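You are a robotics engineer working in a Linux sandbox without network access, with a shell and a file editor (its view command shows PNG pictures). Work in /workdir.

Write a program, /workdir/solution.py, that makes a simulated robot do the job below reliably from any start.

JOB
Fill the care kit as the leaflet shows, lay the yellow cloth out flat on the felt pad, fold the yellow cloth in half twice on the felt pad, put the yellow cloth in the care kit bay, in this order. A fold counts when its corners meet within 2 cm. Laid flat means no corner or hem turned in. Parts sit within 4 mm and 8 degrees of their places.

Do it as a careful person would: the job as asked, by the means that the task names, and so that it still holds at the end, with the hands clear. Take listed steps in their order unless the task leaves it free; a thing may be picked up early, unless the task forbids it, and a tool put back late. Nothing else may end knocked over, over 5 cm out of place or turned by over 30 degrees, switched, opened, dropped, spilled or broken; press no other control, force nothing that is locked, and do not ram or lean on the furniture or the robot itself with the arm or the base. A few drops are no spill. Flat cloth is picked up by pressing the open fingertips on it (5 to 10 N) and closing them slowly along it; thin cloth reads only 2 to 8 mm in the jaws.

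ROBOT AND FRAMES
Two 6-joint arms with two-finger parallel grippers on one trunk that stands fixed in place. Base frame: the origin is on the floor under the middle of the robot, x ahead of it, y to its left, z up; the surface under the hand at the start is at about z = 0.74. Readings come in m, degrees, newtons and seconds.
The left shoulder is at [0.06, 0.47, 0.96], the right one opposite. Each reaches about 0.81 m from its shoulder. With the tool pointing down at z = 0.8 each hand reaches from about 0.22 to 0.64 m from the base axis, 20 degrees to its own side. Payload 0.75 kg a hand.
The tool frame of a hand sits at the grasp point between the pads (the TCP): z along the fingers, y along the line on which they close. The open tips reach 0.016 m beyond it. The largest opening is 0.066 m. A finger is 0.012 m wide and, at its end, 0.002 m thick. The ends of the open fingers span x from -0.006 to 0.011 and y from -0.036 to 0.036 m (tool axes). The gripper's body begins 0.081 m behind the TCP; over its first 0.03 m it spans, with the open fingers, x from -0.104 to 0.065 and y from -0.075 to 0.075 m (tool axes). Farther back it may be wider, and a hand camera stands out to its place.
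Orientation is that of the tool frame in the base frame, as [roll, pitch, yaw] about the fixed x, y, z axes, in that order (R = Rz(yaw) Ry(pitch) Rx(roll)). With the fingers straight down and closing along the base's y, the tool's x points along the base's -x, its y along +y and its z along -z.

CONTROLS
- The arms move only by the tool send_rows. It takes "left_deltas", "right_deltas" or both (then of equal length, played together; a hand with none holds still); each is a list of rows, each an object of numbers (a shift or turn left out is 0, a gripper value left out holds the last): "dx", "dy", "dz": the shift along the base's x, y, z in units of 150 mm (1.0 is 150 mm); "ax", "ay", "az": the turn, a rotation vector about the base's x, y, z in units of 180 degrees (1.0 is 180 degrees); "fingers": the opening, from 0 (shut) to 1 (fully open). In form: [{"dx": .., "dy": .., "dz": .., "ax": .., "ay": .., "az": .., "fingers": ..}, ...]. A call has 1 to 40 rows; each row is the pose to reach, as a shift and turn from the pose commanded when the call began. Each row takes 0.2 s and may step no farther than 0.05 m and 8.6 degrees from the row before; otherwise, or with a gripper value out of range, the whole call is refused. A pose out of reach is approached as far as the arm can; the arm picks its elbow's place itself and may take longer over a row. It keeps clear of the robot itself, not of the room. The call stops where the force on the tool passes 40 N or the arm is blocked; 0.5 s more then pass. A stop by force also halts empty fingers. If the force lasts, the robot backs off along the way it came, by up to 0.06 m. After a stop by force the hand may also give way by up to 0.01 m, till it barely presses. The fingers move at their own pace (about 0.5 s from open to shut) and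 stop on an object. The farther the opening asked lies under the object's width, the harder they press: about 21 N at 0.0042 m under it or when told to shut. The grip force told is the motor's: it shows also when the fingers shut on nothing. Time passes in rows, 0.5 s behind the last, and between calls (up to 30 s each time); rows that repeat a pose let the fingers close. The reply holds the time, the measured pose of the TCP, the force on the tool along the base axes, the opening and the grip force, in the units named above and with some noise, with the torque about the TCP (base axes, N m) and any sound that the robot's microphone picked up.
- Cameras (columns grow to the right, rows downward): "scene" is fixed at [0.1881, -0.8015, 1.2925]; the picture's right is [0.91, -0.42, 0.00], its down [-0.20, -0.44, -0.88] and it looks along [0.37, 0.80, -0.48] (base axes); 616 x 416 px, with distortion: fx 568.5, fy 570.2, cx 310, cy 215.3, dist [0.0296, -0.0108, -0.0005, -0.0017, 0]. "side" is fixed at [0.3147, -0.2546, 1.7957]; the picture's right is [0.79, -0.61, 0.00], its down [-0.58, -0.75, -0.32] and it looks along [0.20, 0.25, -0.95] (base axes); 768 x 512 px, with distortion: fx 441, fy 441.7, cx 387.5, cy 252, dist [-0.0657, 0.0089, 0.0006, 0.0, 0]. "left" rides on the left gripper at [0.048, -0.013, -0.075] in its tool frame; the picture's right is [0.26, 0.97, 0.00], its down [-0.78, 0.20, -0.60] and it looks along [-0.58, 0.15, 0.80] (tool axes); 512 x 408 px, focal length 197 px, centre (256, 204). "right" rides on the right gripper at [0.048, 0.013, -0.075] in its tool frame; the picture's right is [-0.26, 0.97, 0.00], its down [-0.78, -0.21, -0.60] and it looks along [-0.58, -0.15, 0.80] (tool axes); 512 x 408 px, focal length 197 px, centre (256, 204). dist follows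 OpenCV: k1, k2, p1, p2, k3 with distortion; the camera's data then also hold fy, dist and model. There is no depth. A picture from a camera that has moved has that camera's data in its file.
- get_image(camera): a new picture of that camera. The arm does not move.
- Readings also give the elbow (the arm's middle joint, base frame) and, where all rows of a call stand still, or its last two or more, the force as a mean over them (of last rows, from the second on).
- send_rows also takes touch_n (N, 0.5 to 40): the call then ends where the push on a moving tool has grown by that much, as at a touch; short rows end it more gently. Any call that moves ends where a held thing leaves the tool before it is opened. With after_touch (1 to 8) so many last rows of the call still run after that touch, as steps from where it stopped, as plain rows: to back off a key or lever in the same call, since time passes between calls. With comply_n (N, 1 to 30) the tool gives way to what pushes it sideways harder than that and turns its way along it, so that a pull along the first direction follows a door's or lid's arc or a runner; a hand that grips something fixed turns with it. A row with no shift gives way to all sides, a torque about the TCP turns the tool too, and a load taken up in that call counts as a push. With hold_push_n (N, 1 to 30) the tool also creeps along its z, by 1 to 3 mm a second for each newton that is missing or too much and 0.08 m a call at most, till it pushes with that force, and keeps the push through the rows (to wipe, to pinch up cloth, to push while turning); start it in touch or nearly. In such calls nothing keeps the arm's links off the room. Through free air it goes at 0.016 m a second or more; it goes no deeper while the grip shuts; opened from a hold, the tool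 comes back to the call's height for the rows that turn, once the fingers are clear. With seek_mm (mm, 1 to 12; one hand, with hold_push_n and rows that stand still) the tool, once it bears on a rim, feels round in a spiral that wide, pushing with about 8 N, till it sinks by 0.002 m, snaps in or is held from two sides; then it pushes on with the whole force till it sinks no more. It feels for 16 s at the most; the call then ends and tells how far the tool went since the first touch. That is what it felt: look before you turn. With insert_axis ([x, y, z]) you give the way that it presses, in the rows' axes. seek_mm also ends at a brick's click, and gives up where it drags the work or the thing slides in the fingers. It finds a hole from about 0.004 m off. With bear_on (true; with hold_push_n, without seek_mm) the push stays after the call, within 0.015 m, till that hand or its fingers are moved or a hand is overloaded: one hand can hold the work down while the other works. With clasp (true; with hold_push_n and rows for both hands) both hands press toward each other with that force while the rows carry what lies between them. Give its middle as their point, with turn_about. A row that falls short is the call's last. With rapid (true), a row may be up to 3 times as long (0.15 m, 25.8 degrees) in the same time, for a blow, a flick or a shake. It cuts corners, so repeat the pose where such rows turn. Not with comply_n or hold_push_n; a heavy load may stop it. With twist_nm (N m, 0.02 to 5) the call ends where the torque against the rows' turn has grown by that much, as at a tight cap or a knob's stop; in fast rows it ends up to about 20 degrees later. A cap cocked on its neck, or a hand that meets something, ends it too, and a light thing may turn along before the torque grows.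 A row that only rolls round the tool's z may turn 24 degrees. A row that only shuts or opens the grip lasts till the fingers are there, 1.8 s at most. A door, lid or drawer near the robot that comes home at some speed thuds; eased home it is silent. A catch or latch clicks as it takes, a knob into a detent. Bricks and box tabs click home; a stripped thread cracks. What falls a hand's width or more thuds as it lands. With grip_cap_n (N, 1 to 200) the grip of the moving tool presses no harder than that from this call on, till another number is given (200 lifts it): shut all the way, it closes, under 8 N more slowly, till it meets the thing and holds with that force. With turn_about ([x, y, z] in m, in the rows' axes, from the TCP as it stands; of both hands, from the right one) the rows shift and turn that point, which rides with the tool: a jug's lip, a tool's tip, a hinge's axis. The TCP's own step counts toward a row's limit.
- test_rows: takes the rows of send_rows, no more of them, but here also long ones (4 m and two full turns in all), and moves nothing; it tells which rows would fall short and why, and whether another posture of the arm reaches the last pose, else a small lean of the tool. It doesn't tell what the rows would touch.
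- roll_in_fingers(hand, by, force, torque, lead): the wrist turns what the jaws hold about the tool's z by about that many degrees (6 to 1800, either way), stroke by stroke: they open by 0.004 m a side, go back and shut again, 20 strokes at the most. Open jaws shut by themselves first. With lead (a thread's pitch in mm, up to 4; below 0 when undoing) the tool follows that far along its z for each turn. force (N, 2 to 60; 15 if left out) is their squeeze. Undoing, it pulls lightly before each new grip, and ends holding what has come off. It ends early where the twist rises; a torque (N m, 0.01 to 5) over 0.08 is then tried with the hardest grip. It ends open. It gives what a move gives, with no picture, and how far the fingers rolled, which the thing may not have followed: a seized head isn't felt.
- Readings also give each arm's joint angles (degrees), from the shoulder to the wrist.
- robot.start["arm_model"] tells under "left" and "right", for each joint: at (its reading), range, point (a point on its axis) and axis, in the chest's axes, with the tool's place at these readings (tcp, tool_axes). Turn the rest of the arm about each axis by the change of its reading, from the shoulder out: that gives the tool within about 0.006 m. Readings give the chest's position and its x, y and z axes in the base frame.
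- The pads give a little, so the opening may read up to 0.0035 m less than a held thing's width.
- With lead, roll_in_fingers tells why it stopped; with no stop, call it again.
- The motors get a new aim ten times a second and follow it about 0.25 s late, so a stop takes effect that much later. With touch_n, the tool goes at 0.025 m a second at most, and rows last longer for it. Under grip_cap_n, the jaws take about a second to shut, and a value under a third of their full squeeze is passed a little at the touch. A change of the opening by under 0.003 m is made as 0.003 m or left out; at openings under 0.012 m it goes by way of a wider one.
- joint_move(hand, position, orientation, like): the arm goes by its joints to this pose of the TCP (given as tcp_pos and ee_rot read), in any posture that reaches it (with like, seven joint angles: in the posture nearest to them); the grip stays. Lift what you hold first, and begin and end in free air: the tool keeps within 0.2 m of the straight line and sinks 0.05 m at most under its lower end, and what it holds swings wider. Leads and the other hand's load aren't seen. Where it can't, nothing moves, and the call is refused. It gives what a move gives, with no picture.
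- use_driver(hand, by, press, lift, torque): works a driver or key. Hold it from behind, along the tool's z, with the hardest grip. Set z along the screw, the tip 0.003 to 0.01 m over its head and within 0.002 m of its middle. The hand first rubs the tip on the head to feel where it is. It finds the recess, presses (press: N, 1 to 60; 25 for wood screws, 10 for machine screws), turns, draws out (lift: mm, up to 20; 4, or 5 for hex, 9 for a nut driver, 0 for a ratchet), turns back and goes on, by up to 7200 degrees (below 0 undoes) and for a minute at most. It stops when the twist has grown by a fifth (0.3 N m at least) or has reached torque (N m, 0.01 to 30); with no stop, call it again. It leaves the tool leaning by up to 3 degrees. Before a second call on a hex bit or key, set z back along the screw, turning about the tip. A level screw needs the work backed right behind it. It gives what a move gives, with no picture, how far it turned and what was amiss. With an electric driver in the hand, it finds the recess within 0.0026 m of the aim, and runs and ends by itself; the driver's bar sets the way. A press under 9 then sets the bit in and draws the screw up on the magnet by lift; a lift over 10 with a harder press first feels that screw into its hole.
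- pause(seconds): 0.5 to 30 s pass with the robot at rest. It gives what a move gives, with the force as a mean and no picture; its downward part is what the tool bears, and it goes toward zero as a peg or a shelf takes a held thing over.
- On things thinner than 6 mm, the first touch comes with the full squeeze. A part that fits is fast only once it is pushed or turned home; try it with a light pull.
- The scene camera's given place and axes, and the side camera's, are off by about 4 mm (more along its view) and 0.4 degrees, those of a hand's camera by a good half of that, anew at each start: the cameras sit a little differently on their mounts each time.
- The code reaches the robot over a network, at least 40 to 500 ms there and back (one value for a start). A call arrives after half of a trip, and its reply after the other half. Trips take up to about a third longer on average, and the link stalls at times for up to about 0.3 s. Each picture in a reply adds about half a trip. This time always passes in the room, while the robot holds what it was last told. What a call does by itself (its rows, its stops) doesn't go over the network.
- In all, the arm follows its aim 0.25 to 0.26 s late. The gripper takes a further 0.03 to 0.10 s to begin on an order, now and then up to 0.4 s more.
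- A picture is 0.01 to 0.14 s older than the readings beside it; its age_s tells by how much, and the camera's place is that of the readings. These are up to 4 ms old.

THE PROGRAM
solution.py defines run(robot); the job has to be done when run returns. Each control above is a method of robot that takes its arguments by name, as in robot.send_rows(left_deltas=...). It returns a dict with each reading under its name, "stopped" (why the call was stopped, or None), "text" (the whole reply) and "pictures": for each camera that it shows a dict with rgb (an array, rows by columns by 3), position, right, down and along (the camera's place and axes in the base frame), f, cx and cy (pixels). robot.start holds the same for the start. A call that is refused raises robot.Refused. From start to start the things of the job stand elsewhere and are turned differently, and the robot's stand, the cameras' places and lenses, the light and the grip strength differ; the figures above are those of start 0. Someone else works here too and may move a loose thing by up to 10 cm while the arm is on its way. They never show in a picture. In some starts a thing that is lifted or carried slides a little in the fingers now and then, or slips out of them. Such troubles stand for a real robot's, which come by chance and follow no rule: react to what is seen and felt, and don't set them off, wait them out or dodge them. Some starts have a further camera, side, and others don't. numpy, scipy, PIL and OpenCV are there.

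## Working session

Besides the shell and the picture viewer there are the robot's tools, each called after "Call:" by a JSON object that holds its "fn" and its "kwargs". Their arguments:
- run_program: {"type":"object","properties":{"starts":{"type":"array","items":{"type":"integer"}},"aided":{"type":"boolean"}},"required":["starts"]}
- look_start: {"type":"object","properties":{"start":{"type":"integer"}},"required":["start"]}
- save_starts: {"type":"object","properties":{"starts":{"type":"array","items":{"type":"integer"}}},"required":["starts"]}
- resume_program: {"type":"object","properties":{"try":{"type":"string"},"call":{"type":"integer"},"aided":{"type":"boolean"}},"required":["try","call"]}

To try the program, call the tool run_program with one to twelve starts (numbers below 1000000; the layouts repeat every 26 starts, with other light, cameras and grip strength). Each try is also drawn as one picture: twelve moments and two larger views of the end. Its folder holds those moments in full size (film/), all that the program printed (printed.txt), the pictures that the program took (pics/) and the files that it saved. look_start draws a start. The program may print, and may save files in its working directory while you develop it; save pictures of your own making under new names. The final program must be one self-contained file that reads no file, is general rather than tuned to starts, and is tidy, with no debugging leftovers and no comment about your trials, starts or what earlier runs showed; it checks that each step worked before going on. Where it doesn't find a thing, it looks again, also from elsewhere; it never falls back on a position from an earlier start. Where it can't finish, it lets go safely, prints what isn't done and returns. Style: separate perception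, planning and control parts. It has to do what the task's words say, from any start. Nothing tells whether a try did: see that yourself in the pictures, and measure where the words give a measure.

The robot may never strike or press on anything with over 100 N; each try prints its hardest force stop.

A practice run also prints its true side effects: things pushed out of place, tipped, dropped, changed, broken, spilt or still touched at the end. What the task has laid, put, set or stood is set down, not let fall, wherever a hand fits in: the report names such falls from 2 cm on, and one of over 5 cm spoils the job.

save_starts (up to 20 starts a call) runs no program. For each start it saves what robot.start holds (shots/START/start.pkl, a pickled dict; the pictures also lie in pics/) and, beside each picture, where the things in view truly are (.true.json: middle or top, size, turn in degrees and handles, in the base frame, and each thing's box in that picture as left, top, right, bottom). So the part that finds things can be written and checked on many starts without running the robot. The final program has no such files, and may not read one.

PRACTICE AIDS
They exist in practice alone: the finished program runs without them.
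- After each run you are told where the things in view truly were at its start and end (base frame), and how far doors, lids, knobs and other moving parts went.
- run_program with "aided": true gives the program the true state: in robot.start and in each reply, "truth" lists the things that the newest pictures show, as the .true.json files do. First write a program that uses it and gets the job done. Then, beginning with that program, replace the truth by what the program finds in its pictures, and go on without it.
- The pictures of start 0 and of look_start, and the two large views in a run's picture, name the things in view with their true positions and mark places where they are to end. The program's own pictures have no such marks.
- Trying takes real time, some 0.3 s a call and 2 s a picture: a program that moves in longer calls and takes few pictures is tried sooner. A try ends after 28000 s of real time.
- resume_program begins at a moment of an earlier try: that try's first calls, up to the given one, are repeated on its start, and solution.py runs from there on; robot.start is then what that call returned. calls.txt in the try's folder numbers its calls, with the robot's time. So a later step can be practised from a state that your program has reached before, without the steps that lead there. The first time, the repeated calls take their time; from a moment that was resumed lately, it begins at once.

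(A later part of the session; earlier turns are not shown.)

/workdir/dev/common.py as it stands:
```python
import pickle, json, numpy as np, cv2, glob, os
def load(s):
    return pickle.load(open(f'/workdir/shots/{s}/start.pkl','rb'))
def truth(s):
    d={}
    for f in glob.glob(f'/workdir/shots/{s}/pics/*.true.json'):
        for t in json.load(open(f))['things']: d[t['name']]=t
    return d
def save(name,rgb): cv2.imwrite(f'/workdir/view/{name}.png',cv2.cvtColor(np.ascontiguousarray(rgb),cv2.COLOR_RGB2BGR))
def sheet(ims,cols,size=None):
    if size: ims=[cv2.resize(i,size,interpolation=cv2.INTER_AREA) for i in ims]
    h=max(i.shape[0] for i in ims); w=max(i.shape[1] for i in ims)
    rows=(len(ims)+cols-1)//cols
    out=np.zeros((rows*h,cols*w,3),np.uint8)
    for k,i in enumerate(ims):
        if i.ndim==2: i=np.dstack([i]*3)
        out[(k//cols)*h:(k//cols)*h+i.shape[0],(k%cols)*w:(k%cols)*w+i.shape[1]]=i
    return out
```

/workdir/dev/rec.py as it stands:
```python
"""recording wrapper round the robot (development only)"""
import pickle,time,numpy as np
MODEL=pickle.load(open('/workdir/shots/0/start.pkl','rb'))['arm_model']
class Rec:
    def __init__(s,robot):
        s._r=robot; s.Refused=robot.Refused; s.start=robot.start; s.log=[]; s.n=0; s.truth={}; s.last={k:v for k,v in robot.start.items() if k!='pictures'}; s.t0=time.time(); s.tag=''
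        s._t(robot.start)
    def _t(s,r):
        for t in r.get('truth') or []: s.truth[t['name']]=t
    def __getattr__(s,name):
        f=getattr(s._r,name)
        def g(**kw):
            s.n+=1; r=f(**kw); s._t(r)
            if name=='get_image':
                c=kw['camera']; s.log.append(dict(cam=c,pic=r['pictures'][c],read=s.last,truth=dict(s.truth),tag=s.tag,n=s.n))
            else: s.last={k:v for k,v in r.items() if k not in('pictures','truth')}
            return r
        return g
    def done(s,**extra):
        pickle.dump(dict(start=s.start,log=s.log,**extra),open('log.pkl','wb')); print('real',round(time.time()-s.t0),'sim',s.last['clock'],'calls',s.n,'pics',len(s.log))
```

```bash
cd /workdir/dev; cat src/c_sight.py; cat src/e_zcloth.py
```

```text
# ======================================================================================
# Perception: the cloth's silhouette and its corners
# ======================================================================================

CELL = 0.001
CELLS = np.stack(np.meshgrid(np.arange(0.12, 0.80, CELL), np.arange(-0.45, 0.72, CELL), [TABLE]), -1)[:, :, 0]


def bearing(vector):
    return np.arctan2(vector[1], vector[0])


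def fit_line(points):
    """A point of the line through points, its direction from the first to the last, and their largest distance from it."""
    middle = points.mean(0)
    along = np.linalg.svd(points - middle, full_matrices=False)[2][0]
    along *= np.sign(along @ (points[-1] - points[0]))
    return middle, along, np.abs(np.cross(points - middle, along)[:, 2]).max()


@dataclass
class Corner:
    """A corner of the silhouette, with the directions and straight lengths of the two edges that leave it.

    Its flaw is under 1 where it looks like a corner of the cloth that lies open."""

    point: np.ndarray
    edges: np.ndarray
    lengths: np.ndarray
    angle: float
    flaw: float

    @staticmethod
    def straight(point, inward, flaw=np.inf):
        """A point of an edge, taken as a corner."""
        return Corner(point, np.array([inward, inward]), np.zeros(2), np.pi, flaw)

    @property
    def inward(self):
        return unit(self.edges.sum(0))


class Cloth:
    """The largest yellow patch in some views, as it lies on the table. `cut` marks where its outline is out of sight."""

    def __init__(self, views, scene):
        cells = scene.ground(CELLS) + UP * 0.002
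        total, weight = 0, 1e-6
        for view in views:
            tray = np.zeros_like(view.clear)
            view.paint(tray, scene.things["tray"].pose.apply(TRAY.corners), 1, margin=1)
            yellow = np.where(tray > 0, view.yellowness(np.inf) - 0.28, view.yellowness(150) - 0.22)
            trust = np.minimum(cv2.distanceTransform(view.clear.astype(np.uint8), cv2.DIST_L2, 3) / 20, 1) ** 2
            laid = sample(np.dstack([yellow, trust]), view.project(cells))
            total, weight = total + laid[..., 0] * laid[..., 1], weight + laid[..., 1]
        self.unseen = ndimage.binary_dilation(weight < 1e-3, iterations=3)
        patch = cv2.morphologyEx((total / weight > 0.001).astype(np.uint8), cv2.MORPH_OPEN, np.ones((3, 3)))
        contours = cv2.findContours(patch, cv2.RETR_EXTERNAL, cv2.CHAIN_APPROX_NONE)[0]
        contour = max(contours, key=cv2.contourArea, default=np.zeros((1, 1, 2), np.int32))
        self.area = (cv2.contourArea(contour) + len(contour) / 2) * CELL ** 2
        self.patch = cv2.drawContours(np.zeros_like(patch), [contour], 0, 1, -1)
        self.found, self.corners = self.area > 0.03 ** 2, []
        if self.found:
            self.middle = cells[self.patch > 0].mean(0)
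            self._trace(contour[::-1, 0])
            self.corners = [corner for corner in map(self._corner, self._bends()) if corner]

    def _trace(self, contour):
        """The outline, anticlockwise, in steps of one cell."""
        points = ndimage.gaussian_filter1d(CELLS[contour[:, 1], contour[:, 0]], 1.2, axis=0, mode="wrap")
        way = np.r_[0, np.cumsum(np.linalg.norm(np.diff(points, axis=0), axis=1))]
        steps = np.arange(0, way[-1], CELL)
        self.outline = np.stack([np.interp(steps, way, values) for values in points.T], -1)
        self.cut = np.interp(steps, way, self.unseen[contour[:, 1], contour[:, 0]]) > 0

    def _bends(self):
        before, after = self.outline - np.roll(self.outline, 14, 0), np.roll(self.outline, -14, 0) - self.outline
        turn = np.arctan2(np.cross(before, after)[:, 2], (before * after).sum(1))
        return np.flatnonzero((turn > 35 * DEG) & (turn == ndimage.maximum_filter1d(turn, 31, mode="wrap")))

    def _corner(self, index):
        arms = [(index + way * np.arange(300)) % len(self.outline) for way in (1, -1)]
        if any(self.cut[arm[:20]].any() for arm in arms):
            return None
        middles, edges, wobbles = map(np.array, zip(*[fit_line(self.outline[arm[6:30]]) for arm in arms]))
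        angle = np.arccos(np.clip(edges[0] @ edges[1], -1, 1))
        meeting = middles[0] + edges[0] * np.linalg.lstsq((edges * [[1], [-1]]).T, middles[1] - middles[0], rcond=None)[0][0]
        tip = self.outline[index]
        blunt = np.linalg.norm(self.outline - meeting, axis=1).min()
        lengths = []
        for arm, middle, edge in zip(arms, middles, edges):
            offsets = self.outline[arm[6:]] - middle
            astray = (np.abs(np.cross(offsets, edge)[:, 2]) > 0.003 + 0.12 * np.abs(offsets @ edge)) | self.cut[arm[6:]]
            lengths.append((6 + np.argmax(np.r_[astray, True])) * CELL)
        flaw = max(abs(angle - np.pi / 2) / (18 * DEG), blunt / 0.005, wobbles.max() / 0.0022)
        return Corner(meeting if blunt < 0.004 else tip, edges, np.array(lengths), angle, flaw)

    def covers(self, point, within):
        """Whether the cloth lies near a point, as far as that can be seen."""
        near = np.linalg.norm((CELLS - point)[..., :2], axis=-1) < within
        return bool(self.patch[near].any() or self.unseen[near].any())

    def depth(self, spot):
        """How far back along its x the outline lies from a pose; infinite where that isn't seen."""
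        points = spot.local(self.outline[~self.cut]) if self.found else np.zeros((0, 3))
        return -min(points[np.abs(points[:, 1]) < 0.004, 0], default=-np.inf)

    def corner_near(self, point, within):
        """The least flawed corner near a point, or None."""
        near = [corner for corner in self.corners if np.hypot(*(corner.point - point)[:2]) < within]
        return min(near, key=lambda corner: corner.flaw + np.hypot(*(corner.point - point)[:2]) / within, default=None)

    def tip(self, direction):
        """What sticks out farthest in a direction, as a corner."""
        point = self.outline[np.argmax(np.where(self.cut, -np.inf, self.outline @ direction))]
        return self.corner_near(point, 0.02) or Corner.straight(point, -direction)

    def inside(self, point, distance):
        """The middle of the cloth at a distance from a point of its outline, as a corner that faces that point."""
        cells = CELLS[self.patch > 0]
        ring = cells[np.abs(np.hypot(*(cells - point).T[:2]) - distance) < 0.005]
        inward = unit((ring.mean(0) - point) * [1, 1, 0])
        return Corner.straight(point + inward * distance, inward)

    def squared(self, corner, frame):
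        """Where two edges along a frame's axes meet, going by their parts beyond a corner's tip, which may be curled."""
        points, meeting = frame.local(self.outline[~self.cut]), frame.local(corner.point)
        offsets = np.abs(points - meeting)
        for across, along in ((0, 1), (1, 0)):
            edge = (np.abs(offsets[:, along] - 0.043) < 0.018) & (offsets[:, across] < 0.024)
            if edge.sum() > 10:
                meeting[across] = np.median(points[edge, across])
        return frame.apply(meeting)

    def box(self):
        """The least rectangle round it: the pose of its middle, turned by 45 degrees at most, and its sides."""
        centre, _, angle = cv2.minAreaRect(self.outline[:, :2].astype(np.float32))
        pose = upright(*centre, self.middle[2], wrap(angle * DEG, np.pi / 2))
        return pose, np.ptp(pose.local(self.outline), axis=0)[:2]

    def quadrangle(self):
        """Its near right, far right, far left and near left corner."""
        return [self.tip(heading_vector(self.box()[0].yaw + turn * DEG)) for turn in (-135, -45, 45, 135)]

    def rectangle(self):
        """The points of its quadrangle, squared."""
        return [self.squared(corner, self.box()[0]) for corner in self.quadrangle()]

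    def worst_corner(self):
        """The corner of its quadrangle that lies farthest from its place, and that place, going by the other three.

        The axes of that pose run along the hems, outward."""
        corners = self.quadrangle()
        points = np.array([corner.point for corner in corners])
        hems = np.linalg.norm(points - np.roll(points, 1, 0), axis=1)
        diagonals = np.linalg.norm(points - np.roll(points, 2, 0), axis=1)
        faults = np.abs(hems - 0.276) + np.abs(np.roll(hems, -1) - 0.276) + np.abs(diagonals - 0.39)
        worst = np.argmax(faults + [0.012 * min(corner.flaw, 2.5) for corner in corners])
        _, before, opposite, after = np.roll(points, -worst, 0)
        yaw = bearing(unit(before - opposite) + unit(after - opposite)) - np.pi / 4
        return corners[worst], upright(*(opposite + rot_z(yaw) @ [0.277, 0.277, 0]), yaw)

    def nearest(self, point):
        return self.outline[np.argmin(np.linalg.norm(self.outline - point, axis=1))]

    def beyond(self, pose, half):
        """How far it sticks out of a rectangle."""
        return (np.abs(pose.local(self.outline)[:, :2]) - half).max()

    def is_flat(self, share, hem, flaw):
        """Whether it covers a share of its full area, with no hem shorter and no corner more flawed than given."""
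        corners = self.quadrangle()
        return self.area > share * CLOTH_SIDE ** 2 and all(
            corner.flaw < flaw and np.linalg.norm(corner.point - last.point) > hem for corner, last in zip(corners, np.roll(corners, 1)))

    def folds(self):
        """How often it is neatly folded in half, the first crease lying across; None if it lies otherwise."""
        corners, sides = self.quadrangle(), self.box()[1] / CLOTH_SIDE
        area = self.area / CLOTH_SIDE ** 2
        LOG("shape", round(area, 3), (sides * 280).round(), [round(1000 * np.linalg.norm(a.point - b.point)) for a, b in zip(corners, corners[1:] + corners)], round(area / sides.prod(), 2), [round(float(corner.flaw), 1) for corner in corners], [TRUE(corner.point) and TRUE(corner.point)[:2] for corner in corners], REL())
        if self.is_flat(0.93, 0.258, 1.6) or self.is_flat(0.965, 0.258, 2.1):
            return 0
        for folds, nominal in ((1, [0.5, 1]), (2, [0.5, 0.5])):
            if np.abs(sides - nominal).max() < 0.075 and area > 0.83 * sides.prod():
                return folds
        return None

    def agrees(self, earlier, point, layers=1):
        """Whether what is seen of the outline around a point lies where it lay. A thick pile looks larger from close by."""
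        seen = self.outline[~self.cut & (np.hypot(*(self.outline - point).T[:2]) < 0.14)][::4] if self.found else []
        return len(seen) > 10 and np.percentile(cdist(seen, earlier.outline[::4]).min(1), 70) < 0.008 + 0.005 * layers


def REL():
    pass


def table_edge(view):
    """How near to the robot the table is seen to reach."""
    bare = sample((view.likelihood("table") > 10) * view.clear, view.project(CELLS))
    wide = np.flatnonzero((bare > 0.5).sum(0) * CELL > 0.2)
    return CELLS[0, wide[0], 0] if len(wide) else np.inf


# ======================================================================================
# Control: hands that pinch the cloth, carry it and slide it
# ======================================================================================


class Pinches:
    """The hands that hold the cloth, each with its rotation relative to the cloth at its pinch."""

    HOVER = 0.07

    def __init__(self, scene, travel):
        self.scene, self.travel, self.grips = scene, travel, {}

    @property
    def obstacles(self):
        return self.scene.others("pad")

    def standing(self):
        return {arm: (arm.posture[None], np.zeros(1)) for arm in self.grips}

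    def choose(self, strokes, options, *arguments):
        """For each arm a posture, and the poses of its tool along a stroke, clear of a hand that holds the cloth already."""
        ends = {arm: farthest(arm.kin, stroke) for arm, stroke in strokes.items()}
        things = self.obstacles + [Limb(arm, lower=self.HOVER - 0.02) for arm in self.grips if arm not in strokes]
        cost, postures = side_by_side(self.standing() | {arm: options(arm.kin, end, things, *arguments) for arm, end in ends.items()})
        if not np.isfinite(cost):
            raise Mishap("the cloth is out of reach")
        LOG("  choose", round(cost, 1), [(postures[arm] / DEG).round().tolist() for arm in strokes])
        return {arm: (postures[arm], *[arm.kin.forward(postures[arm]).shifted(spot.p - ends[arm].p) for spot in stroke])
                for arm, stroke in strokes.items()}

    def hover(self, arm, tool, posture, gap):
        """Goes over a pose of the tool, and tells what is seen from there."""
        over = arm.kin.inverse(tool.raised(self.HOVER), posture, reach=0.604, margin=DEG)
        if over is None:
            raise Mishap("the cloth is out of reach")
        self.travel(arm, over, gap)
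        return Cloth([self.scene.look(arm)], self.scene)

    @staticmethod
    def press(arm, tool, push):
        arm.glide(tool.raised(0.02), tool.raised(0.005), pace=0.02)
        arm.settle(tool.raised(0.005), TIPS, 0.0012, 1)
        arm.glide(tool, pace=0.01, push=-UP * push)

    @staticmethod
    def sweep(arm, start, end, gap, push):
        """Works the fingers slowly to an opening, pressed down, while the tool goes from one pose to another."""
        first, last = (arm.kin.inverse(pose, arm.posture, reach=0.6045, margin=DEG) for pose in (start, end))
        if first is None or last is None:
            raise Mishap("the cloth is out of reach")
        gaps = np.r_[np.linspace(arm.gap, gap, int(abs(gap - arm.gap) / 0.005) + 2)[1:], gap]
        postures = first + (last - first) * ((gaps - arm.gap) / (gap - arm.gap))[:, None]
        force = (unit(end.p - start.p) * [1, 1, 0] * min(0.8 * push, 4) - UP * push)
        try:
            perform({arm: [arm.lead(posture, np.sign(last - first), force) for posture in postures]}, list(gaps))
        except Interrupted:
            arm.grip(gap)

    def pinch(self, corners, turn=0.0):
        """Pinches corners, a finger on each side of the line that halves them."""
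        strokes = {arm: pinch_stroke(corner, self.scene) for arm, corner in corners.items()}
        for arm, (posture, wide, shut) in self.choose(strokes, pinch_options, turn).items():
            corner, shift = corners[arm], np.zeros(3)
            for gap, push in ((PINCH_GAP, 5), (PINCH_GAP + 0.006, 8), (PINCH_GAP + 0.012, 8)):
                seen = self.hover(arm, wide.shifted(shift), posture, gap)
                closer = seen.corner_near(corner.point + shift, 0.022) if corner.angle < np.pi else None
                if closer and closer.flaw < max(1, corner.flaw):
                    shift = (closer.point - corner.point) * [1, 1, 0]
                elif not seen.covers(tip_of(shut) + shift, 0.006):
                    raise Mishap("the corner is no longer where it was")
                self.press(arm, wide.shifted(shift), push)
                self.sweep(arm, wide.shifted(shift), shut.shifted(shift), 0, push)
                LOG("  pinch", arm.hand, closer and round(closer.flaw, 1), TRUE(corner.point + shift), ((tip_of(arm.pose) - tip_of(shut) - shift) * 1000).round().tolist(), "gap", arm.gap)
                if self.holds(arm):
                    break
                arm.glide(arm.pose.raised(0.03))
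            self.grips[arm] = strokes[arm][1].R.T @ shut.R
            self.check(arm)
        self.carry([self.now(0.025)])

    def scoop(self, cloth, spots, layers, sides=None):
        """The inner finger holds the cloth down at a spot, and the outer one sweeps the edge up against it."""
        bite = BITES[layers]
        strokes = {arm: (spot, spot.shifted(-spot.R[:, 0] * bite / 2)) for arm, spot in spots.items()}
        for arm, (posture, tool, _) in self.choose(strokes, scoop_options, 2 * DEG * layers, sides).items():
            for deeper, aside, steeper in ((0, 0, 0.8), (0.003, 0.006, 1.8), (-0.003, -0.006, 2.8), (0.002, 0, -0.5), (0, 0.01, 1.3)):
                spot, gap = spots[arm].shifted(spots[arm].R[:, 1] * aside), bite + deeper + 0.009
                seen = self.hover(arm, scoop_pose(spot, tool.R, gap, 2 * DEG * layers), posture, gap)
                shift = bite + deeper - seen.depth(spot)
                if not seen.agrees(cloth, spot.p, layers) or abs(shift) > 0.02:
                    LOG("  shift", shift, seen.agrees(cloth, spot.p, layers))
                    raise Mishap("the cloth is no longer where it was")
                spot = spot.shifted(spot.R[:, 0] * shift)
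                if self.sweep_up(arm, spot, tool.R, layers, steeper * DEG):
                    break
                self.lay_back(arm, spot)
            else:
                raise Mishap("the edge of the cloth can't be taken up")
            self.grips[arm] = spot.R.T @ tool.R

    def sweep_up(self, arm, spot, R, layers, steeper):
        """One try at scooping, and a lift. Tells whether the jaws hold the cloth, with no layer left behind."""
        gap, push = arm.gap, 5 if layers == 1 else 10
        tilts = np.full(2, LAYER * layers / gap)
        if layers > 1:
            tilts = self.feel_tilt(arm, spot, R, tilts[0], push) + steeper + np.array([-1, 2.4 * layers]) * DEG
        wide, shut = scoop_pose(spot, R, gap, tilts[0]), scoop_pose(spot, R, 0, tilts[1])
        if layers > 1:
            arm.glide(wide, push=-UP * push)
        else:
            self.press(arm, wide, push)
        self.sweep(arm, wide, shut, 0, push)
        LOG("  scoop", arm.hand, (tilts / DEG).round(1), ((tip_of(arm.pose) - spot.p) * 1000).round(1), "gap", arm.gap)
        arm.glide(arm.pose.raised(0.02), pace=0.01)
        if layers == 1 or not self.holds(arm):
            return arm.gap > 0.0013
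        if layers == 2:
            arm.glide(shut.shifted(spot.R @ [0.04, 0, 0.042]), pace=0.012)
        seen = Cloth([self.scene.look(arm)], self.scene)
        behind, beside = (-0.008, 0.022) if layers == 2 else (-0.027, 0.016)
        beside *= np.sign(arm.pose.R[:, 0] @ spot.R[:, 1])
        LOG("  lifted", arm.gap, [int(seen.covers(spot.apply([x, beside, 0]), 0.003)) for x in np.arange(-0.04, 0.011, 0.005)]); SNAP()
        return arm.gap > 0.0013 and not seen.covers(spot.apply([behind, beside, 0]), 0.003)

    def feel_tilt(self, arm, spot, R, guess, push):
        """The tilt at which both fingertips bear, from the hand's heights as it rests on the one and on the other."""
        poses = [scoop_pose(spot, R, arm.gap, guess + offset * DEG) for offset in (-4, 5)]
        self.press(arm, poses[0], push)
        first = arm.pose
        arm.glide(poses[1], push=-UP * push)
        tilts = [np.arcsin(pose.R[2, 1]) * np.sign(R[:, 1] @ spot.R[:, 0]) for pose in (first, arm.pose)]
        felt = np.mean(tilts) + (tip_of(first) - tip_of(arm.pose))[2] / arm.gap
        LOG("  felt", round(felt / DEG, 1), round(guess / DEG, 1))
        return felt if abs(felt - guess) < 3 * DEG else guess

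    @staticmethod
    def lay_back(arm, spot):
        """Brings what the jaws may hold back to a spot, and lets it go."""
        tool = Pose(arm.pose.R, spot.apply([-0.006, 0, 0.007]) - arm.pose.R @ TIPS)
        arm.glide(tool, pace=0.012)
        arm.grip(0.025)
        arm.glide(tool.shifted(spot.R @ [-0.008, 0, 0.035]))

    def slide(self, arm, cloth, start, end):
        """Draws the cloth along under the open fingertips."""
        stroke = [nip(self.scene.ground(point), bearing(end - start)) for point in (start, end)]
        posture, first, last = self.choose({arm: stroke}, pinch_options)[arm]
        if not self.hover(arm, first, posture, OPENING).agrees(cloth, start):
            raise Mishap("the cloth is no longer where it was")
        self.draw(arm, first, last)

    def rub(self, arm, cloth, spot, stroke):
        """Draws a spot near the edge along under the shut fingertips. Its x points away from that edge."""
        posture, first, last = self.choose({arm: (spot, spot.shifted(stroke))}, scoop_options, 0)[arm]
        seen = self.hover(arm, first, posture, 0.03)
        shift = cloth.depth(spot) - seen.depth(spot)
        if not seen.agrees(cloth, spot.p):
            raise Mishap("the cloth is no longer where it was")
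        shift = spot.R[:, 0] * (shift if abs(shift) < 0.015 else 0)
        arm.grip(0.004)
        self.draw(arm, first.shifted(shift), last.shifted(shift))

    def draw(self, arm, start, end, push=3):
        self.press(arm, start, push)
        with suppress(Interrupted):
            arm.glide(end, pace=0.01, push=-UP * push)
        PIC(arm)
        arm.glide(arm.pose.raised(0.01), arm.pose.raised(0.06))

    def now(self, rise=0.0):
        """The stop at which the hands are, or one above it."""
        return {arm: Pose(arm.pose.R @ grip.T, tip_of(arm.pose) + UP * rise) for arm, grip in self.grips.items()}

    @property
    def span(self):
        return np.linalg.norm(np.ptp([spot.p for spot in self.now().values()], axis=0))

    def stretch(self, arm, other):
        """Draws one hand away from the other till the cloth holds it back. Tells how far apart they may be."""
        with suppress(Interrupted):
            while self.span < 0.31:
                before, away = self.span, unit(tip_of(arm.pose) - tip_of(other.pose))
                arm.glide(arm.pose.shifted(away * 0.022), pace=0.011)
                self.check(arm, other)
                if self.span < before + 0.014:
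                    break
        return self.span - 0.008

    def turn(self, arm, R):
        """Turns a hand about its fingertips, as near to a rotation as it can."""
        self.move([{arm: Pose(R @ self.grips[arm].T, tip_of(arm.pose))}], ease=0.15)

    @staticmethod
    def holds(arm):
        return 0.0009 < arm.gap < 0.018

    def check(self, *arms):
        if not all(map(self.holds, arms)):
            raise Mishap("the cloth is not in the fingers")

    def move(self, stops, pace=0.025, ease=1.0, firm=1):
        """Passes through stops, each a spot by arm. `ease` is how freely the hands may turn from what the spots ask for."""
        course = [{arm: arm.posture for arm in stops[0]}]
        for stop in stops:
            cost, postures = side_by_side(self.standing() | {
                arm: carry_options(arm.kin, spot, self.grips[arm], self.obstacles, course[-1][arm], ease, firm) for arm, spot in stop.items()})
            if not np.isfinite(cost):
                LOG("  no way", {arm.hand: spot.p.round(3) for arm, spot in stop.items()})
                raise Mishap("the cloth can't be carried there")
            course.append(postures)
        lines = [tip_line({arm: (a[arm], b[arm]) for arm in stops[0]}, pace) for a, b in zip(course, course[1:])]
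        perform({arm: arm.script([posture for line in lines for posture in line[arm]]) for arm in stops[0]})

    def carry(self, stops, pace=0.025, firm=1):
        self.move(stops, pace, firm=firm)
        self.check(*self.grips)

    def leave(self, stop):
        """Sets scooped edges down at a stop, and draws the opened fingers out from under them."""
        self.carry([stop], pace=0.012)
        for arm, spot in stop.items():
            arm.settle(Pose(arm.pose.R, spot.p - arm.pose.R @ TIPS), TIPS, 0.0015, 2)
        LOG("  leave", [((tip_of(arm.pose) - spot.p) * 1000).round().tolist() for arm, spot in stop.items()]); SNAP()
        for arm in stop:
            arm.grip(arm.gap + 0.014)
        backs = [{arm: spot.shifted(UP * rise - arm.pose.R[:, 2] * back) for arm, spot in self.now().items()} for back, rise in ((0.03, 0), (0.03, 0.05))]
        try:
            self.move(backs, pace=0.012, ease=0.3)
        finally:
            self.grips.clear()

    def comb(self, arm, spot, gap=0.04):
        """Sets an end that is turned over down at a spot, opens the jaws ahead of it, and tips its standing edge forward."""
        def tool(opening, tilt, ahead=0.0, rise=0.0):
            return scoop_pose(spot.shifted(spot.R @ [opening + ahead, 0, rise]), R, opening, tilt * DEG)

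        side = -90 * np.sign(arm.pose.R[:, 1] @ spot.R[:, 0])
        R = self.choose({arm: (spot, spot.shifted(0.075 * spot.R[:, 0]))}, scoop_options, 0, {arm.kin: [side]})[arm][1].R
        arm.glide(tool(arm.gap, -20), pace=0.012)
        arm.settle(tool(arm.gap, -20), TIPS, 0.0015, 2)
        self.check(arm)
        gaps = np.linspace(arm.gap, gap, 6)[1:]
        postures = [arm.posture_for(tool(opening, tilt), arm.posture) for opening, tilt in zip(gaps, (-10, -3, 2, 4, 4))]
        perform({arm: arm.script(postures)}, [*gaps, gap, gap])
        del self.grips[arm]
        arm.glide(tool(gap, 6, 0.008, 0.01), tool(gap, 12, 0.025, 0.016), tool(gap, 14, 0.048, 0.012), pace=0.008)
        arm.glide(arm.pose.raised(0.04))
        PIC(arm)

    def smooth(self, arm, corner, outward, layers=1, push=3):
        """One finger holds the top layer down while the other strokes it out to a corner."""
        spot = nip(self.scene.ground(corner - outward * 0.064) + UP * 0.0013 * (layers - 1), bearing(outward))
        posture, tool, _ = self.choose({arm: (spot, spot.shifted(0.06 * outward))}, scoop_options, 0)[arm]
        shut, wide = (scoop_pose(spot.shifted(outward * gap), tool.R, gap, tilt * DEG) for gap, tilt in ((0.006, 8), (0.062, 2)))
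        self.hover(arm, shut, posture, 0.006)
        self.press(arm, shut, push)
        self.sweep(arm, shut, wide, 0.062, push)
        PIC(arm)
        arm.glide(arm.pose.raised(0.01), arm.pose.raised(0.05))

    def release(self, *arms, gap=PINCH_GAP + 0.004, push=3):
        """Presses the pinches down and draws them out smooth as the fingers open; then lifts the hands."""
        for arm in arms:
            spot = self.now()[arm]
            down = arm.pose.shifted(self.scene.ground(spot.p) - spot.p)
            with suppress(Mishap):
                if push:
                    arm.glide(down, pace=0.01, push=-UP * push)
                    self.sweep(arm, down, down.shifted(-heading_vector(spot.yaw) * gap / 2), gap, push)
            if arm.gap < gap / 2:
                arm.grip(gap)
        with suppress(Mishap):
            if arms:
                self.move([{arm: self.now(rise)[arm] for arm in arms} for rise in (0.012, 0.08)])
        for arm in arms:
            del self.grips[arm]


def PIC(arm):
    pass


def TRUE(point):
    pass
```

```bash
cd /workdir/runs; for s in 131 142 141; do echo "== $s"; grep -E "^shape|mend|MISHAP|slide" 148_start$s/log.txt | cut -c1-330; done; cat ../dev/cz.py | head -120
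```

```text
== 131
shape 0.205 [117. 191.] [85, 133, 109, 135] 0.72 [1.1, 2.1, 2.1, 2.6] [[-19, -21], [-5, 0], [21, -65], [-68, -1]] (0.2, [[0, 0, 0], [55, -70, 0], [-25, -19, 25], [107, 103, 4]], [40, 89, 98, 149, 181, 181])
shape 0.984 [283. 279.] [275, 277, 259, 275] 0.97 [0.4, 0.6, 2.3, 0.7] [[1, 0], [3, -2], [-1, 16], [1, 3]] (1.0, [[0, 0, 0], [261, -10, 3], [282, -268, 3], [9, -271, 6]], [259, 261, 271, 273, 363, 389])
[362] t=588 mend
  mend True 2.3 [-22.  -4.] [-14. -13.] [21, 21, -4]
shape 0.906 [280. 278.] [275, 233, 248, 274] 0.91 [0.4, 0.5, inf, 0.6] [[1, 1], [2, -2], [19, -1], [3, 3]] (0.91, [[0, 0, 0], [228, -38, 3], [283, -267, 3], [9, -271, 6]], [231, 236, 271, 274, 320, 389])
[375] t=605 mend
  mend False inf [-36. -50.] [-37. -49.] [55, 49, -4]
shape 0.991 [280. 282.] [276, 262, 279, 273] 0.98 [0.4, 0.6, 2.3, 0.8] [[2, 0], [2, -3], [20, -4], [3, 4]] (1.0, [[0, 0, 0], [262, 1, 3], [288, -262, 3], [12, -269, 6]], [262, 264, 269, 276, 368, 389])
[388] t=622 mend
  mend False 2.3 [ -1. -18.] [-10. -10.] [21, 14, -4]
shape 0.991 [281. 282.] [277, 261, 280, 272] 0.98 [0.3, 0.6, 2.2, 0.7] [[2, 1], [3, -2], [21, -4], [2, 3]] (1.0, [[0, 0, 0], [261, 10, 3], [295, -253, 3], [19, -269, 6]], [261, 265, 270, 276, 369, 389])
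[401] t=638 mend
  mend False 2.2 [ -0. -19.] [ -9. -11.] [20, 15, -4]
shape 0.992 [281. 282.] [278, 264, 278, 271] 0.98 [0.4, 0.6, 2.3, 0.6] [[2, 1], [3, -2], [19, 0], [3, 3]] (1.0, [[0, 0, 0], [262, 19, 3], [305, -242, 3], [29, -268, 3]], [263, 265, 270, 277, 370, 389])
== 142
shape 0.207 [116. 192.] [89, 139, 104, 138] 0.73 [1.0, 1.8, 1.8, 2.5] [[0, -2], [-8, -2], [17, -60], [-69, -1]] (0.2, [[0, 0, 0], [55, -70, 0], [-25, -19, 25], [107, 103, 4]], [40, 89, 98, 149, 181, 181])
shape 0.978 [286. 280.] [272, 251, 278, 273] 0.96 [0.3, 0.7, 2.8, 0.5] [[-3, -2], [2, -7], [21, -9], [-1, -2]] (0.98, [[0, 0, 0], [-16, 253, 11], [-271, 276, -6], [-267, 3, -2]], [254, 257, 267, 273, 354, 387])
[111] t=240 mend
  mend True 2.8 [ -5. -31.] [-17. -18.] [26, 22, -22]
shape 0.869 [277. 279.] [274, 220, 241, 275] 0.88 [0.4, 0.8, inf, 0.4] [[-3, -2], [2, -6], [17, -4], [1, -2]] (0.88, [[0, 0, 0], [-55, 214, 12], [-272, 275, -5], [-269, 1, 0]], [221, 226, 269, 274, 302, 387])
[125] t=263 mend
  mend False inf [-45. -63.] [-58. -51.] [62, 59, -21]
shape 0.99 [281. 283.] [274, 280, 253, 272] 0.98 [0.3, 0.8, 2.5, 0.4] [[-3, -1], [1, -4], [-2, 19], [0, -2]] (0.99, [[0, 0, 0], [-26, 256, 7], [-280, 267, -5], [-270, -5, -2]], [255, 257, 270, 272, 357, 387])
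[138] t=284 mend
  mend False 2.5 [-27.   0.] [-11. -16.] [25, 19, -18]
shape 0.993 [280. 284.] [275, 274, 263, 274] 0.98 [0.3, 0.7, inf, 0.3] [[-3, -2], [3, -7], [11, 9], [0, -1]] (0.99, [[0, 0, 0], [0, 257, 1], [-251, 294, -5], [-268, 21, -2]], [254, 257, 269, 274, 357, 387])
[152] t=307 mend
  mend False inf [-17.  -7.] [-11. -13.] [28, 15, -12]
shape 0.994 [281. 284.] [276, 275, 259, 274] 0.98 [0.3, 0.6, inf, 0.4] [[-4, -2], [2, -7], [8, 11], [0, -1]] (0.99, [[0, 0, 0], [13, 256, -1], [-236, 306, -4], [-267, 35, -3]], [254, 256, 269, 273, 357, 386])
shape 0.978 [283. 281.] [270, 267, 260, 274] 0.96 [0.4, 0.6, inf, 0.4] [[-4, -1], [1, -6], [9, 10], [0, 1]] (0.97, [[0, 0, 0], [-23, 250, 0], [-274, 271, -5], [-265, -1, -4]], [251, 252, 265, 272, 349, 385])
[197] t=397 mend
  mend True inf [-22. -15.] [-21. -17.] [31, 26, -11]
shape 0.864 [276. 281.] [271, 223, 236, 274] 0.87 [0.3, 0.7, inf, 0.4] [[-4, -1], [2, -7], [22, -2], [0, 1]] (0.87, [[0, 0, 0], [-68, 213, 2], [-275, 267, -4], [-266, -5, -2]], [214, 224, 266, 272, 295, 383])
[210] t=419 mend
  mend False inf [-52. -62.] [-52. -62.] [73, 60, -11]
shape 0.992 [282. 283.] [277, 255, 278, 270] 0.98 [0.4, 0.7, 2.4, 0.4] [[-4, 0], [3, -6], [26, -5], [-1, 1]] (0.99, [[0, 0, 0], [-37, 253, -1], [-288, 254, -5], [-271, -14, -4]], [251, 256, 269, 271, 355, 384])
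[223] t=440 mend
  mend False 2.4 [ -3. -25.] [-15. -15.] [28, 21, -10]
shape 0.995 [282. 284.] [279, 286, 250, 272] 0.97 [0.4, 0.7, 2.1, 0.4] [[-3, -1], [4, -7], [-2, 20], [1, 2]] (0.99, [[0, 0, 0], [-53, 252, -1], [-303, 236, -5], [-271, -31, -5]], [251, 258, 269, 273, 357, 384])
[236] t=460 mend
  mend False 2.1 [-29.   5.] [-15. -12.] [28, 19, -10]
shape 0.995 [280. 285.] [274, 260, 276, 273] 0.98 [0.6, 0.6, 2.3, 0.5] [[-3, 0], [3, -7], [22, -2], [0, 1]] (0.98, [[0, 0, 0], [-18, 254, 1], [-272, 268, -5], [-268, -3, -4]], [254, 255, 268, 271, 359, 382])
== 141
shape 0.204 [116. 190.] [85, 135, 108, 134] 0.72 [1.2, 2.0, 2.3, 2.6] [[-16, -25], [-2, -5], [24, -68], [-65, -7]] (0.2, [[0, 0, 0], [55, -70, 0], [-25, -19, 25], [107, 103, 4]], [40, 89, 98, 149, 181, 181])
shape 0.967 [284. 278.] [275, 260, 252, 272] 0.96 [0.5, 0.7, inf, 0.3] [[3, -3], [10, -7], [21, 21], [5, -4]] (0.97, [[0, 0, 0], [-34, 231, -11], [-269, 275, -8], [-268, 3, -10]], [234, 239, 268, 272, 327, 385])
[339] t=670 mend
  mend True inf [-28. -21.] [-26. -23.] [50, 42, -4]
shape 0.81 [280. 275.] [276, 243, 198, 272] 0.83 [0.5, 0.7, 0.6, 0.3] [[3, -3], [9, -7], [4, -4], [6, -5]] (0.81, [[0, 0, 0], [-73, 227, -11], [-267, 274, -11], [-269, 1, -10]], [200, 239, 269, 273, 299, 383])
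"""cloth pipeline helpers (development only)"""
import sys; sys.path.insert(0,'/workdir/dev')
import lib
from lib import *
from rec import *
import traceback,ck,time,os
START=int(os.getcwd().split('start')[-1]) if 'start' in os.getcwd() else -1
STATE={}
def truth():
    r=STATE['r']; t=r.truth.get('yellow cloth')
    return t
def corners(): return np.array(truth()['own_corners'])
def SHOW(c,views,size=300,half=.21):
    r=STATE['r']; v=views[-1]
    m=c.middle if c.found else v.on_level(np.array([256,115.]),FELT)
    g=np.stack(np.meshgrid(np.linspace(m[1]+half,m[1]-half,size),np.linspace(m[0]+half,m[0]-half,size)),-1)[...,::-1]; g=np.dstack([g,np.full((size,size),FELT)])
    im=np.clip(sample(v.rgb,v.project(g))*.85,0,255).astype(np.uint8).copy()
    px=lambda p:tuple(np.round([(m[1]+half-p[1])/2/half*(size-1),(m[0]+half-p[0])/2/half*(size-1)]).astype(int).tolist())
    if c.found:
        for p in c.outline[c.cut][::4]: cv2.circle(im,px(p),0,(255,0,255),-1)
        for k in c.corners:
            if k.flaw<2.5: cv2.putText(im,f'{k.flaw:.1f}',px(k.point-k.inward*.02+[-.005,.015,0]),0,.4,(0,255,0) if k.flaw<1 else (255,255,255),1)
    t=truth()
    if t:
        for k in corners(): cv2.circle(im,px(k),2,(255,0,0),-1)
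    cv2.putText(im,f"{r.n} {r.tag} {c.area/.0784:.2f} {t and t['lies_open']}",(2,12),0,.42,(255,60,60),1)
    cv2.imwrite(f'show_{r.n:04d}.png',im[...,::-1])
lib.SHOW=SHOW
def TRUE(p):
    if not truth(): return None
    d=p-corners(); d=d[np.argmin(np.linalg.norm(d,axis=1))]; return (d*1000).round().astype(int).tolist()
lib.TRUE=TRUE
def wrapped(cls,name):
    f=getattr(cls,name)
    def g(s,*a,**k):
        r=STATE['r']; r.tag=name; lib.LOG(f'[{r.n}] t={r.last["clock"]:.0f} {name}'); return f(s,*a,**k)
    setattr(cls,name,g)
for n in 'mend lower_hem take_lowest take_apex take_neighbour lay_flat slide fold_once fold_again put_down stow'.split():
    if hasattr(ClothWork,n): wrapped(ClothWork,n)
def main(body,run=None,n=None):
    def run_(robot):
        r=STATE['r']=Rec(robot)
        if isinstance(run,list): J=ck.load(r,*ck.find(robot.start,run))
        elif run: J=ck.load(r,run,n)
        else: J=Job(r)
        if not hasattr(J,'W'): J.W=ClothWork(J)
        STATE['J']=J
        try: body(J,J.W,r)
        except TimeUp: print('time up')
        except Exception: print(traceback.format_exc()[-500:])
        ck.save(J,r); r.done()
    return run_
def quick_survey(J):
    tray = J.find_landmark("tray", J.right, [(0.53, -0.08), (0.5, 0.1), (0.55, -0.3)])
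    for view in ((0.28, 60, 0), (0.30, -50, 20), (0.33, 0, 40)): J.look_at(J.right, tray, *view)
    for view in ((0.32, 0, 15), (0.30, -40, 35)): J.look_at(J.left, tray, *view)
    pad = J.find_landmark("pad", J.left, [(0.55, tray[1] + 0.32), (0.55, 0.4), (0.5, 0.15)])
    views=[J.look_at(J.left, pad, *view) for view in ((0.30, 60, 0), (0.30, -60, 10), (0.33, 20, 30))]
    J.scene.find("leaflet", views)
def spread(groups=None):
    K=corners(); D=cdist(K,K); return np.sort(D[np.triu_indices(4,1)]*1000).round().astype(int).tolist()
def rel():
    K=corners(); return ((K-K[0])*1000).round().astype(int).tolist(), round(float(K[0,2]),3), spread()
lib.REL=lambda: truth() and (truth()["lies_open"],*rel()[::2])
def close(J,W,r,tag,at,d=.2):
    r.tag=tag; W.view(J.left,np.array(at),d)
class TimeUp(Exception): pass
def late(extra=0):
    if time.time()-STATE['r'].t0>STATE.get('real',1500)+extra: LOG('TIME',lib.REL()); raise TimeUp()
_step=ClothWork.step
def step(s):
    ck.save(s.job,STATE['r']); late(0 if s.stage is None else STATE.get('grace',100)); _step(s)
    if s.stowed: LOG('DONE',s.job.clock,lib.REL())
ClothWork.step=step
_lay=ClothWork.lay
def lay(s,*a):
    late(); return _lay(s,*a)
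ClothWork.lay=lay
def snap():
    r=STATE['r']; t=r.tag; r.tag='snap'; r.get_image(camera='scene'); r.tag=t
    if truth(): LOG('  snap',[(tip_of(a.pose)*1000).round().tolist() for a in STATE['J'].arms],(corners()*1000).round().astype(int).tolist(),r.last['left_finger_gap'],r.last['right_finger_gap'])
lib.SNAP=snap
_st=Pinches.stretch
def _stretch(s,*a):
    v=_st(s,*a); lib.LOG('  span',round(v,3)); return v
Pinches.stretch=_stretch
def in_tray(name):
    r=STATE['r']; t=r.truth.get(name); T=r.truth.get('care kit tray')
    if not t or not T: return None
    p=[p for p in PARTS if p.name==name][0]; d=upright(*T['centre'][:2],TABLE,(T['yaw']+90)*DEG).local([*t['centre'][:2],t['foot_top_z'][0]])-p.seat.p
    return (d*1000).round().astype(int).tolist(),t['tilt'],round(float(wrap((t['yaw']-T['yaw']-90)*DEG-p.turn,p.symmetry)/DEG)) if p.symmetry else 0
lib.PEEK=lambda arm,part: LOG('  true',in_tray(part.name))
def parts_report(): LOG('PARTS',[in_tray(p.name) for p in PARTS])
_at=KitWork.attempt
def _attempt(s,action,*a):
    r=STATE['r']; r.tag=a[0].name if a else action.__name__
    late(100)
    LOG(f'[{r.n}] t={r.last["clock"]:.0f} {r.tag}'); _at(s,action,*a)
KitWork.attempt=_attempt
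def pic(arm):
    r=STATE['r']; t=r.tag; r.tag='snap'; r.get_image(camera=arm.hand); r.tag=t
    if truth(): LOG('  pic',(tip_of(arm.pose)*1000).round().tolist(),(corners()*1000).round().astype(int).tolist(),arm.gap)
lib.PIC=pic
```

```bash
cd /workdir/dev; cat shows.py | head -40; cat raw.py | head -30; ls ../runs/148_start131 | head -60; sed -n '/lay_flat/,$p' ../runs/148_start131/log.txt | cut -c1-250 | head -60
```

```text
"""shows.py run_start[:from-to],... cols [size]"""
import glob,cv2,sys
from common import save,sheet
ims=[]; size=int(sys.argv[3]) if len(sys.argv)>3 else 200
for a in sys.argv[1].split(','):
    run,_,rng=a.partition(':'); lo,hi=map(int,rng.split('-')) if rng else (0,9999)
    for f in sorted(glob.glob(f"/workdir/runs/{run.replace('_','_start')}/show_*.png")):
        if lo<=int(f[-8:-4])<=hi:
            im=cv2.resize(cv2.imread(f)[...,::-1].copy(),(size,size),interpolation=cv2.INTER_AREA); cv2.putText(im,run,(2,size-4),0,.45,(255,255,255),1); ims.append(im)
print(len(ims)); save('a',sheet(ims,int(sys.argv[2])))
"""raw pictures by call number or tag: raw.py run sel,sel cols [width]"""
import sys; from common import *
runs=sorted(glob.glob('/workdir/runs/*'))[-1:] if sys.argv[1]=='last' else sum([sorted(glob.glob(f"/workdir/runs/{r}"+("" if "start" in r else "*"))) for r in sys.argv[1].split(',')],[])
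w=int(sys.argv[4]) if len(sys.argv)>4 else 400; ims=[]
for r in runs:
  for e in pickle.load(open(r+'/log.pkl','rb'))['log']:
    if str(e['n']) in sys.argv[2].split(',') or e['tag'] in sys.argv[2].split(','):
        im=e['pic']['rgb']
        if os.environ.get('CROP'): im=eval('im['+os.environ['CROP']+']')
        im=cv2.resize(im,(w,w*im.shape[0]//im.shape[1]),interpolation=cv2.INTER_AREA); cv2.putText(im,f"{os.path.basename(r).replace('start','')} {e['n']} {e['cam']} {e['tag']}",(4,14),0,.45,(255,0,0),1); ims.append(im)
h=max(i.shape[0] for i in ims); ims=[np.pad(i,((0,h-i.shape[0]),(0,0),(0,0))) for i in ims]
b=sheet(ims,int(sys.argv[3]))
if os.environ.get('ADD'):
    a=cv2.imread('/workdir/view/a.png')[...,::-1]; b=np.vstack([np.pad(i,((0,0),(0,max(a.shape[1],b.shape[1])-i.shape[1]),(0,0))) for i in (a,b)])
save('a',b)
calls.txt
ck_278.pkl
ck_358.pkl
ck_372.pkl
ck_385.pkl
ck_398.pkl
ck_412.pkl
ck_441.pkl
ck_443.pkl
film
film.png
log.pkl
log.txt
pics
printed.txt
show_0284.png
show_0298.png
show_0319.png
show_0338.png
show_0362.png
show_0375.png
show_0388.png
show_0401.png
show_0415.png
solution.py
[346] t=548 lay_flat
lane [0.305 0.146 0.743] 0 2.3
  span 0.216
lane [0.305 0.146 0.743] 0 2.3
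ck 358
shape 0.984 [283. 279.] [275, 277, 259, 275] 0.97 [0.4, 0.6, 2.3, 0.7] [[1, 0], [3, -2], [-1, 16], [1, 3]] (1.0, [[0, 0, 0], [261, -10, 3], [282, -268, 3], [9, -271, 6]], [259, 261, 271, 273, 363, 389])
[362] t=588 mend
  mend True 2.3 [-22.  -4.] [-14. -13.] [21, 21, -4]
  choose 0.0 [[25.0, 50.0, 69.0, 0.0, 61.0, -21.0]]
  pic [504.0, 218.0, 744.0] [[295, 276, 741], [523, 236, 744], [578, 9, 744], [304, 5, 747]] 0.004
ck 372
shape 0.906 [280. 278.] [275, 233, 248, 274] 0.91 [0.4, 0.5, inf, 0.6] [[1, 1], [2, -2], [19, -1], [3, 3]] (0.91, [[0, 0, 0], [228, -38, 3], [283, -267, 3], [9, -271, 6]], [231, 236, 271, 274, 320, 389])
[375] t=605 mend
  mend False inf [-36. -50.] [-37. -49.] [55, 49, -4]
  choose 0.0 [[20.0, 54.0, 61.0, 0.0, 65.0, -24.0]]
  pic [569.0, 275.0, 744.0] [[304, 289, 741], [567, 291, 743], [592, 27, 744], [316, 20, 747]] 0.0036
ck 385
shape 0.991 [280. 282.] [276, 262, 279, 273] 0.98 [0.4, 0.6, 2.3, 0.8] [[2, 0], [2, -3], [20, -4], [3, 4]] (1.0, [[0, 0, 0], [262, 1, 3], [288, -262, 3], [12, -269, 6]], [262, 264, 269, 276, 368, 389])
[388] t=622 mend
  mend False 2.3 [ -1. -18.] [-10. -10.] [21, 14, -4]
  choose 0.0 [[21.0, 54.0, 62.0, 0.0, 64.0, -45.0]]
  pic [575.0, 298.0, 744.0] [[309, 297, 741], [572, 308, 743], [605, 44, 744], [328, 28, 747]] 0.004
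ck 398
shape 0.991 [281. 282.] [277, 261, 280, 272] 0.98 [0.3, 0.6, 2.2, 0.7] [[2, 1], [3, -2], [21, -4], [2, 3]] (1.0, [[0, 0, 0], [261, 10, 3], [295, -253, 3], [19, -269, 6]], [261, 265, 270, 276, 369, 389])
[401] t=638 mend
  mend False 2.2 [ -0. -19.] [ -9. -11.] [20, 15, -4]
  choose 0.0 [[19.0, 54.0, 62.0, 0.0, 64.0, -45.0]]
  pic [580.0, 317.0, 744.0] [[314, 308, 741], [578, 328, 743], [619, 66, 744], [343, 40, 744]] 0.004
ck 412
shape 0.992 [281. 282.] [278, 264, 278, 271] 0.98 [0.4, 0.6, 2.3, 0.6] [[2, 1], [3, -2], [19, 0], [3, 3]] (1.0, [[0, 0, 0], [262, 19, 3], [305, -242, 3], [29, -268, 3]], [263, 265, 270, 277, 370, 389])
  choose 0.4 [[61.0, 63.0, 45.0, -5.0, 56.0, 16.0], [33.0, 24.0, 124.0, 0.0, 32.0, -9.0]]
  pinch right 0.4 [-14, -24, -21] [-4.0, 3.0, 2.0] gap 0.0025
  pinch left 0.2 [-25, 23, -1] [3.0, -1.0, 1.0] gap 0.0032
[429] t=678 lay_flat
lane [0.305 0.147 0.743] 0 2.3
  span 0.209
lane [0.305 0.147 0.743] 0 2.3
ck 441
TIME (0.98, [[0, 0, 0], [259, -16, 3], [267, -275, 3], [-2, -270, 6]], [259, 260, 269, 270, 364, 383])
PARTS [([-1, 0, 0], 0, 0), ([-1, -1, 0], 0, 0), ([0, 0, 0], 0, 0), ([1, -1, 0], 0, 0), ([0, 0, 0], 0, 1), ([0, 0, 0], 0, 0), ([0, 0, 0], 0, 1), ([-1, -1, 0], 0, 0)]
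ck 443
```

```bash
cd /workdir/dev; python - <<'E'
import pickle,cv2,numpy as np
from common import *
for run,lo,hi in (('148_start131',359,402),('148_start142',108,139)):
    L=pickle.load(open(f'/workdir/runs/{run}/log.pkl','rb'))['log']
    print([(e['n'],e['tag'],e['cam']) for e in L if lo<=e['n']<=hi])
E
```

```text
[(362, 'lay_flat', 'left'), (365, 'mend', 'left'), (370, 'snap', 'left'), (375, 'mend', 'left'), (378, 'mend', 'left'), (383, 'snap', 'left'), (388, 'mend', 'left'), (391, 'mend', 'left'), (396, 'snap', 'left'), (401, 'mend', 'left')]
[(111, 'lay_flat', 'left'), (114, 'mend', 'left'), (120, 'snap', 'left'), (125, 'mend', 'left'), (128, 'mend', 'left'), (133, 'snap', 'left'), (138, 'mend', 'left')]
```

```bash
cd /workdir/dev; python raw.py 148_start131 365,370,378,383,391,396 3 500
```

```text
(no output)
```

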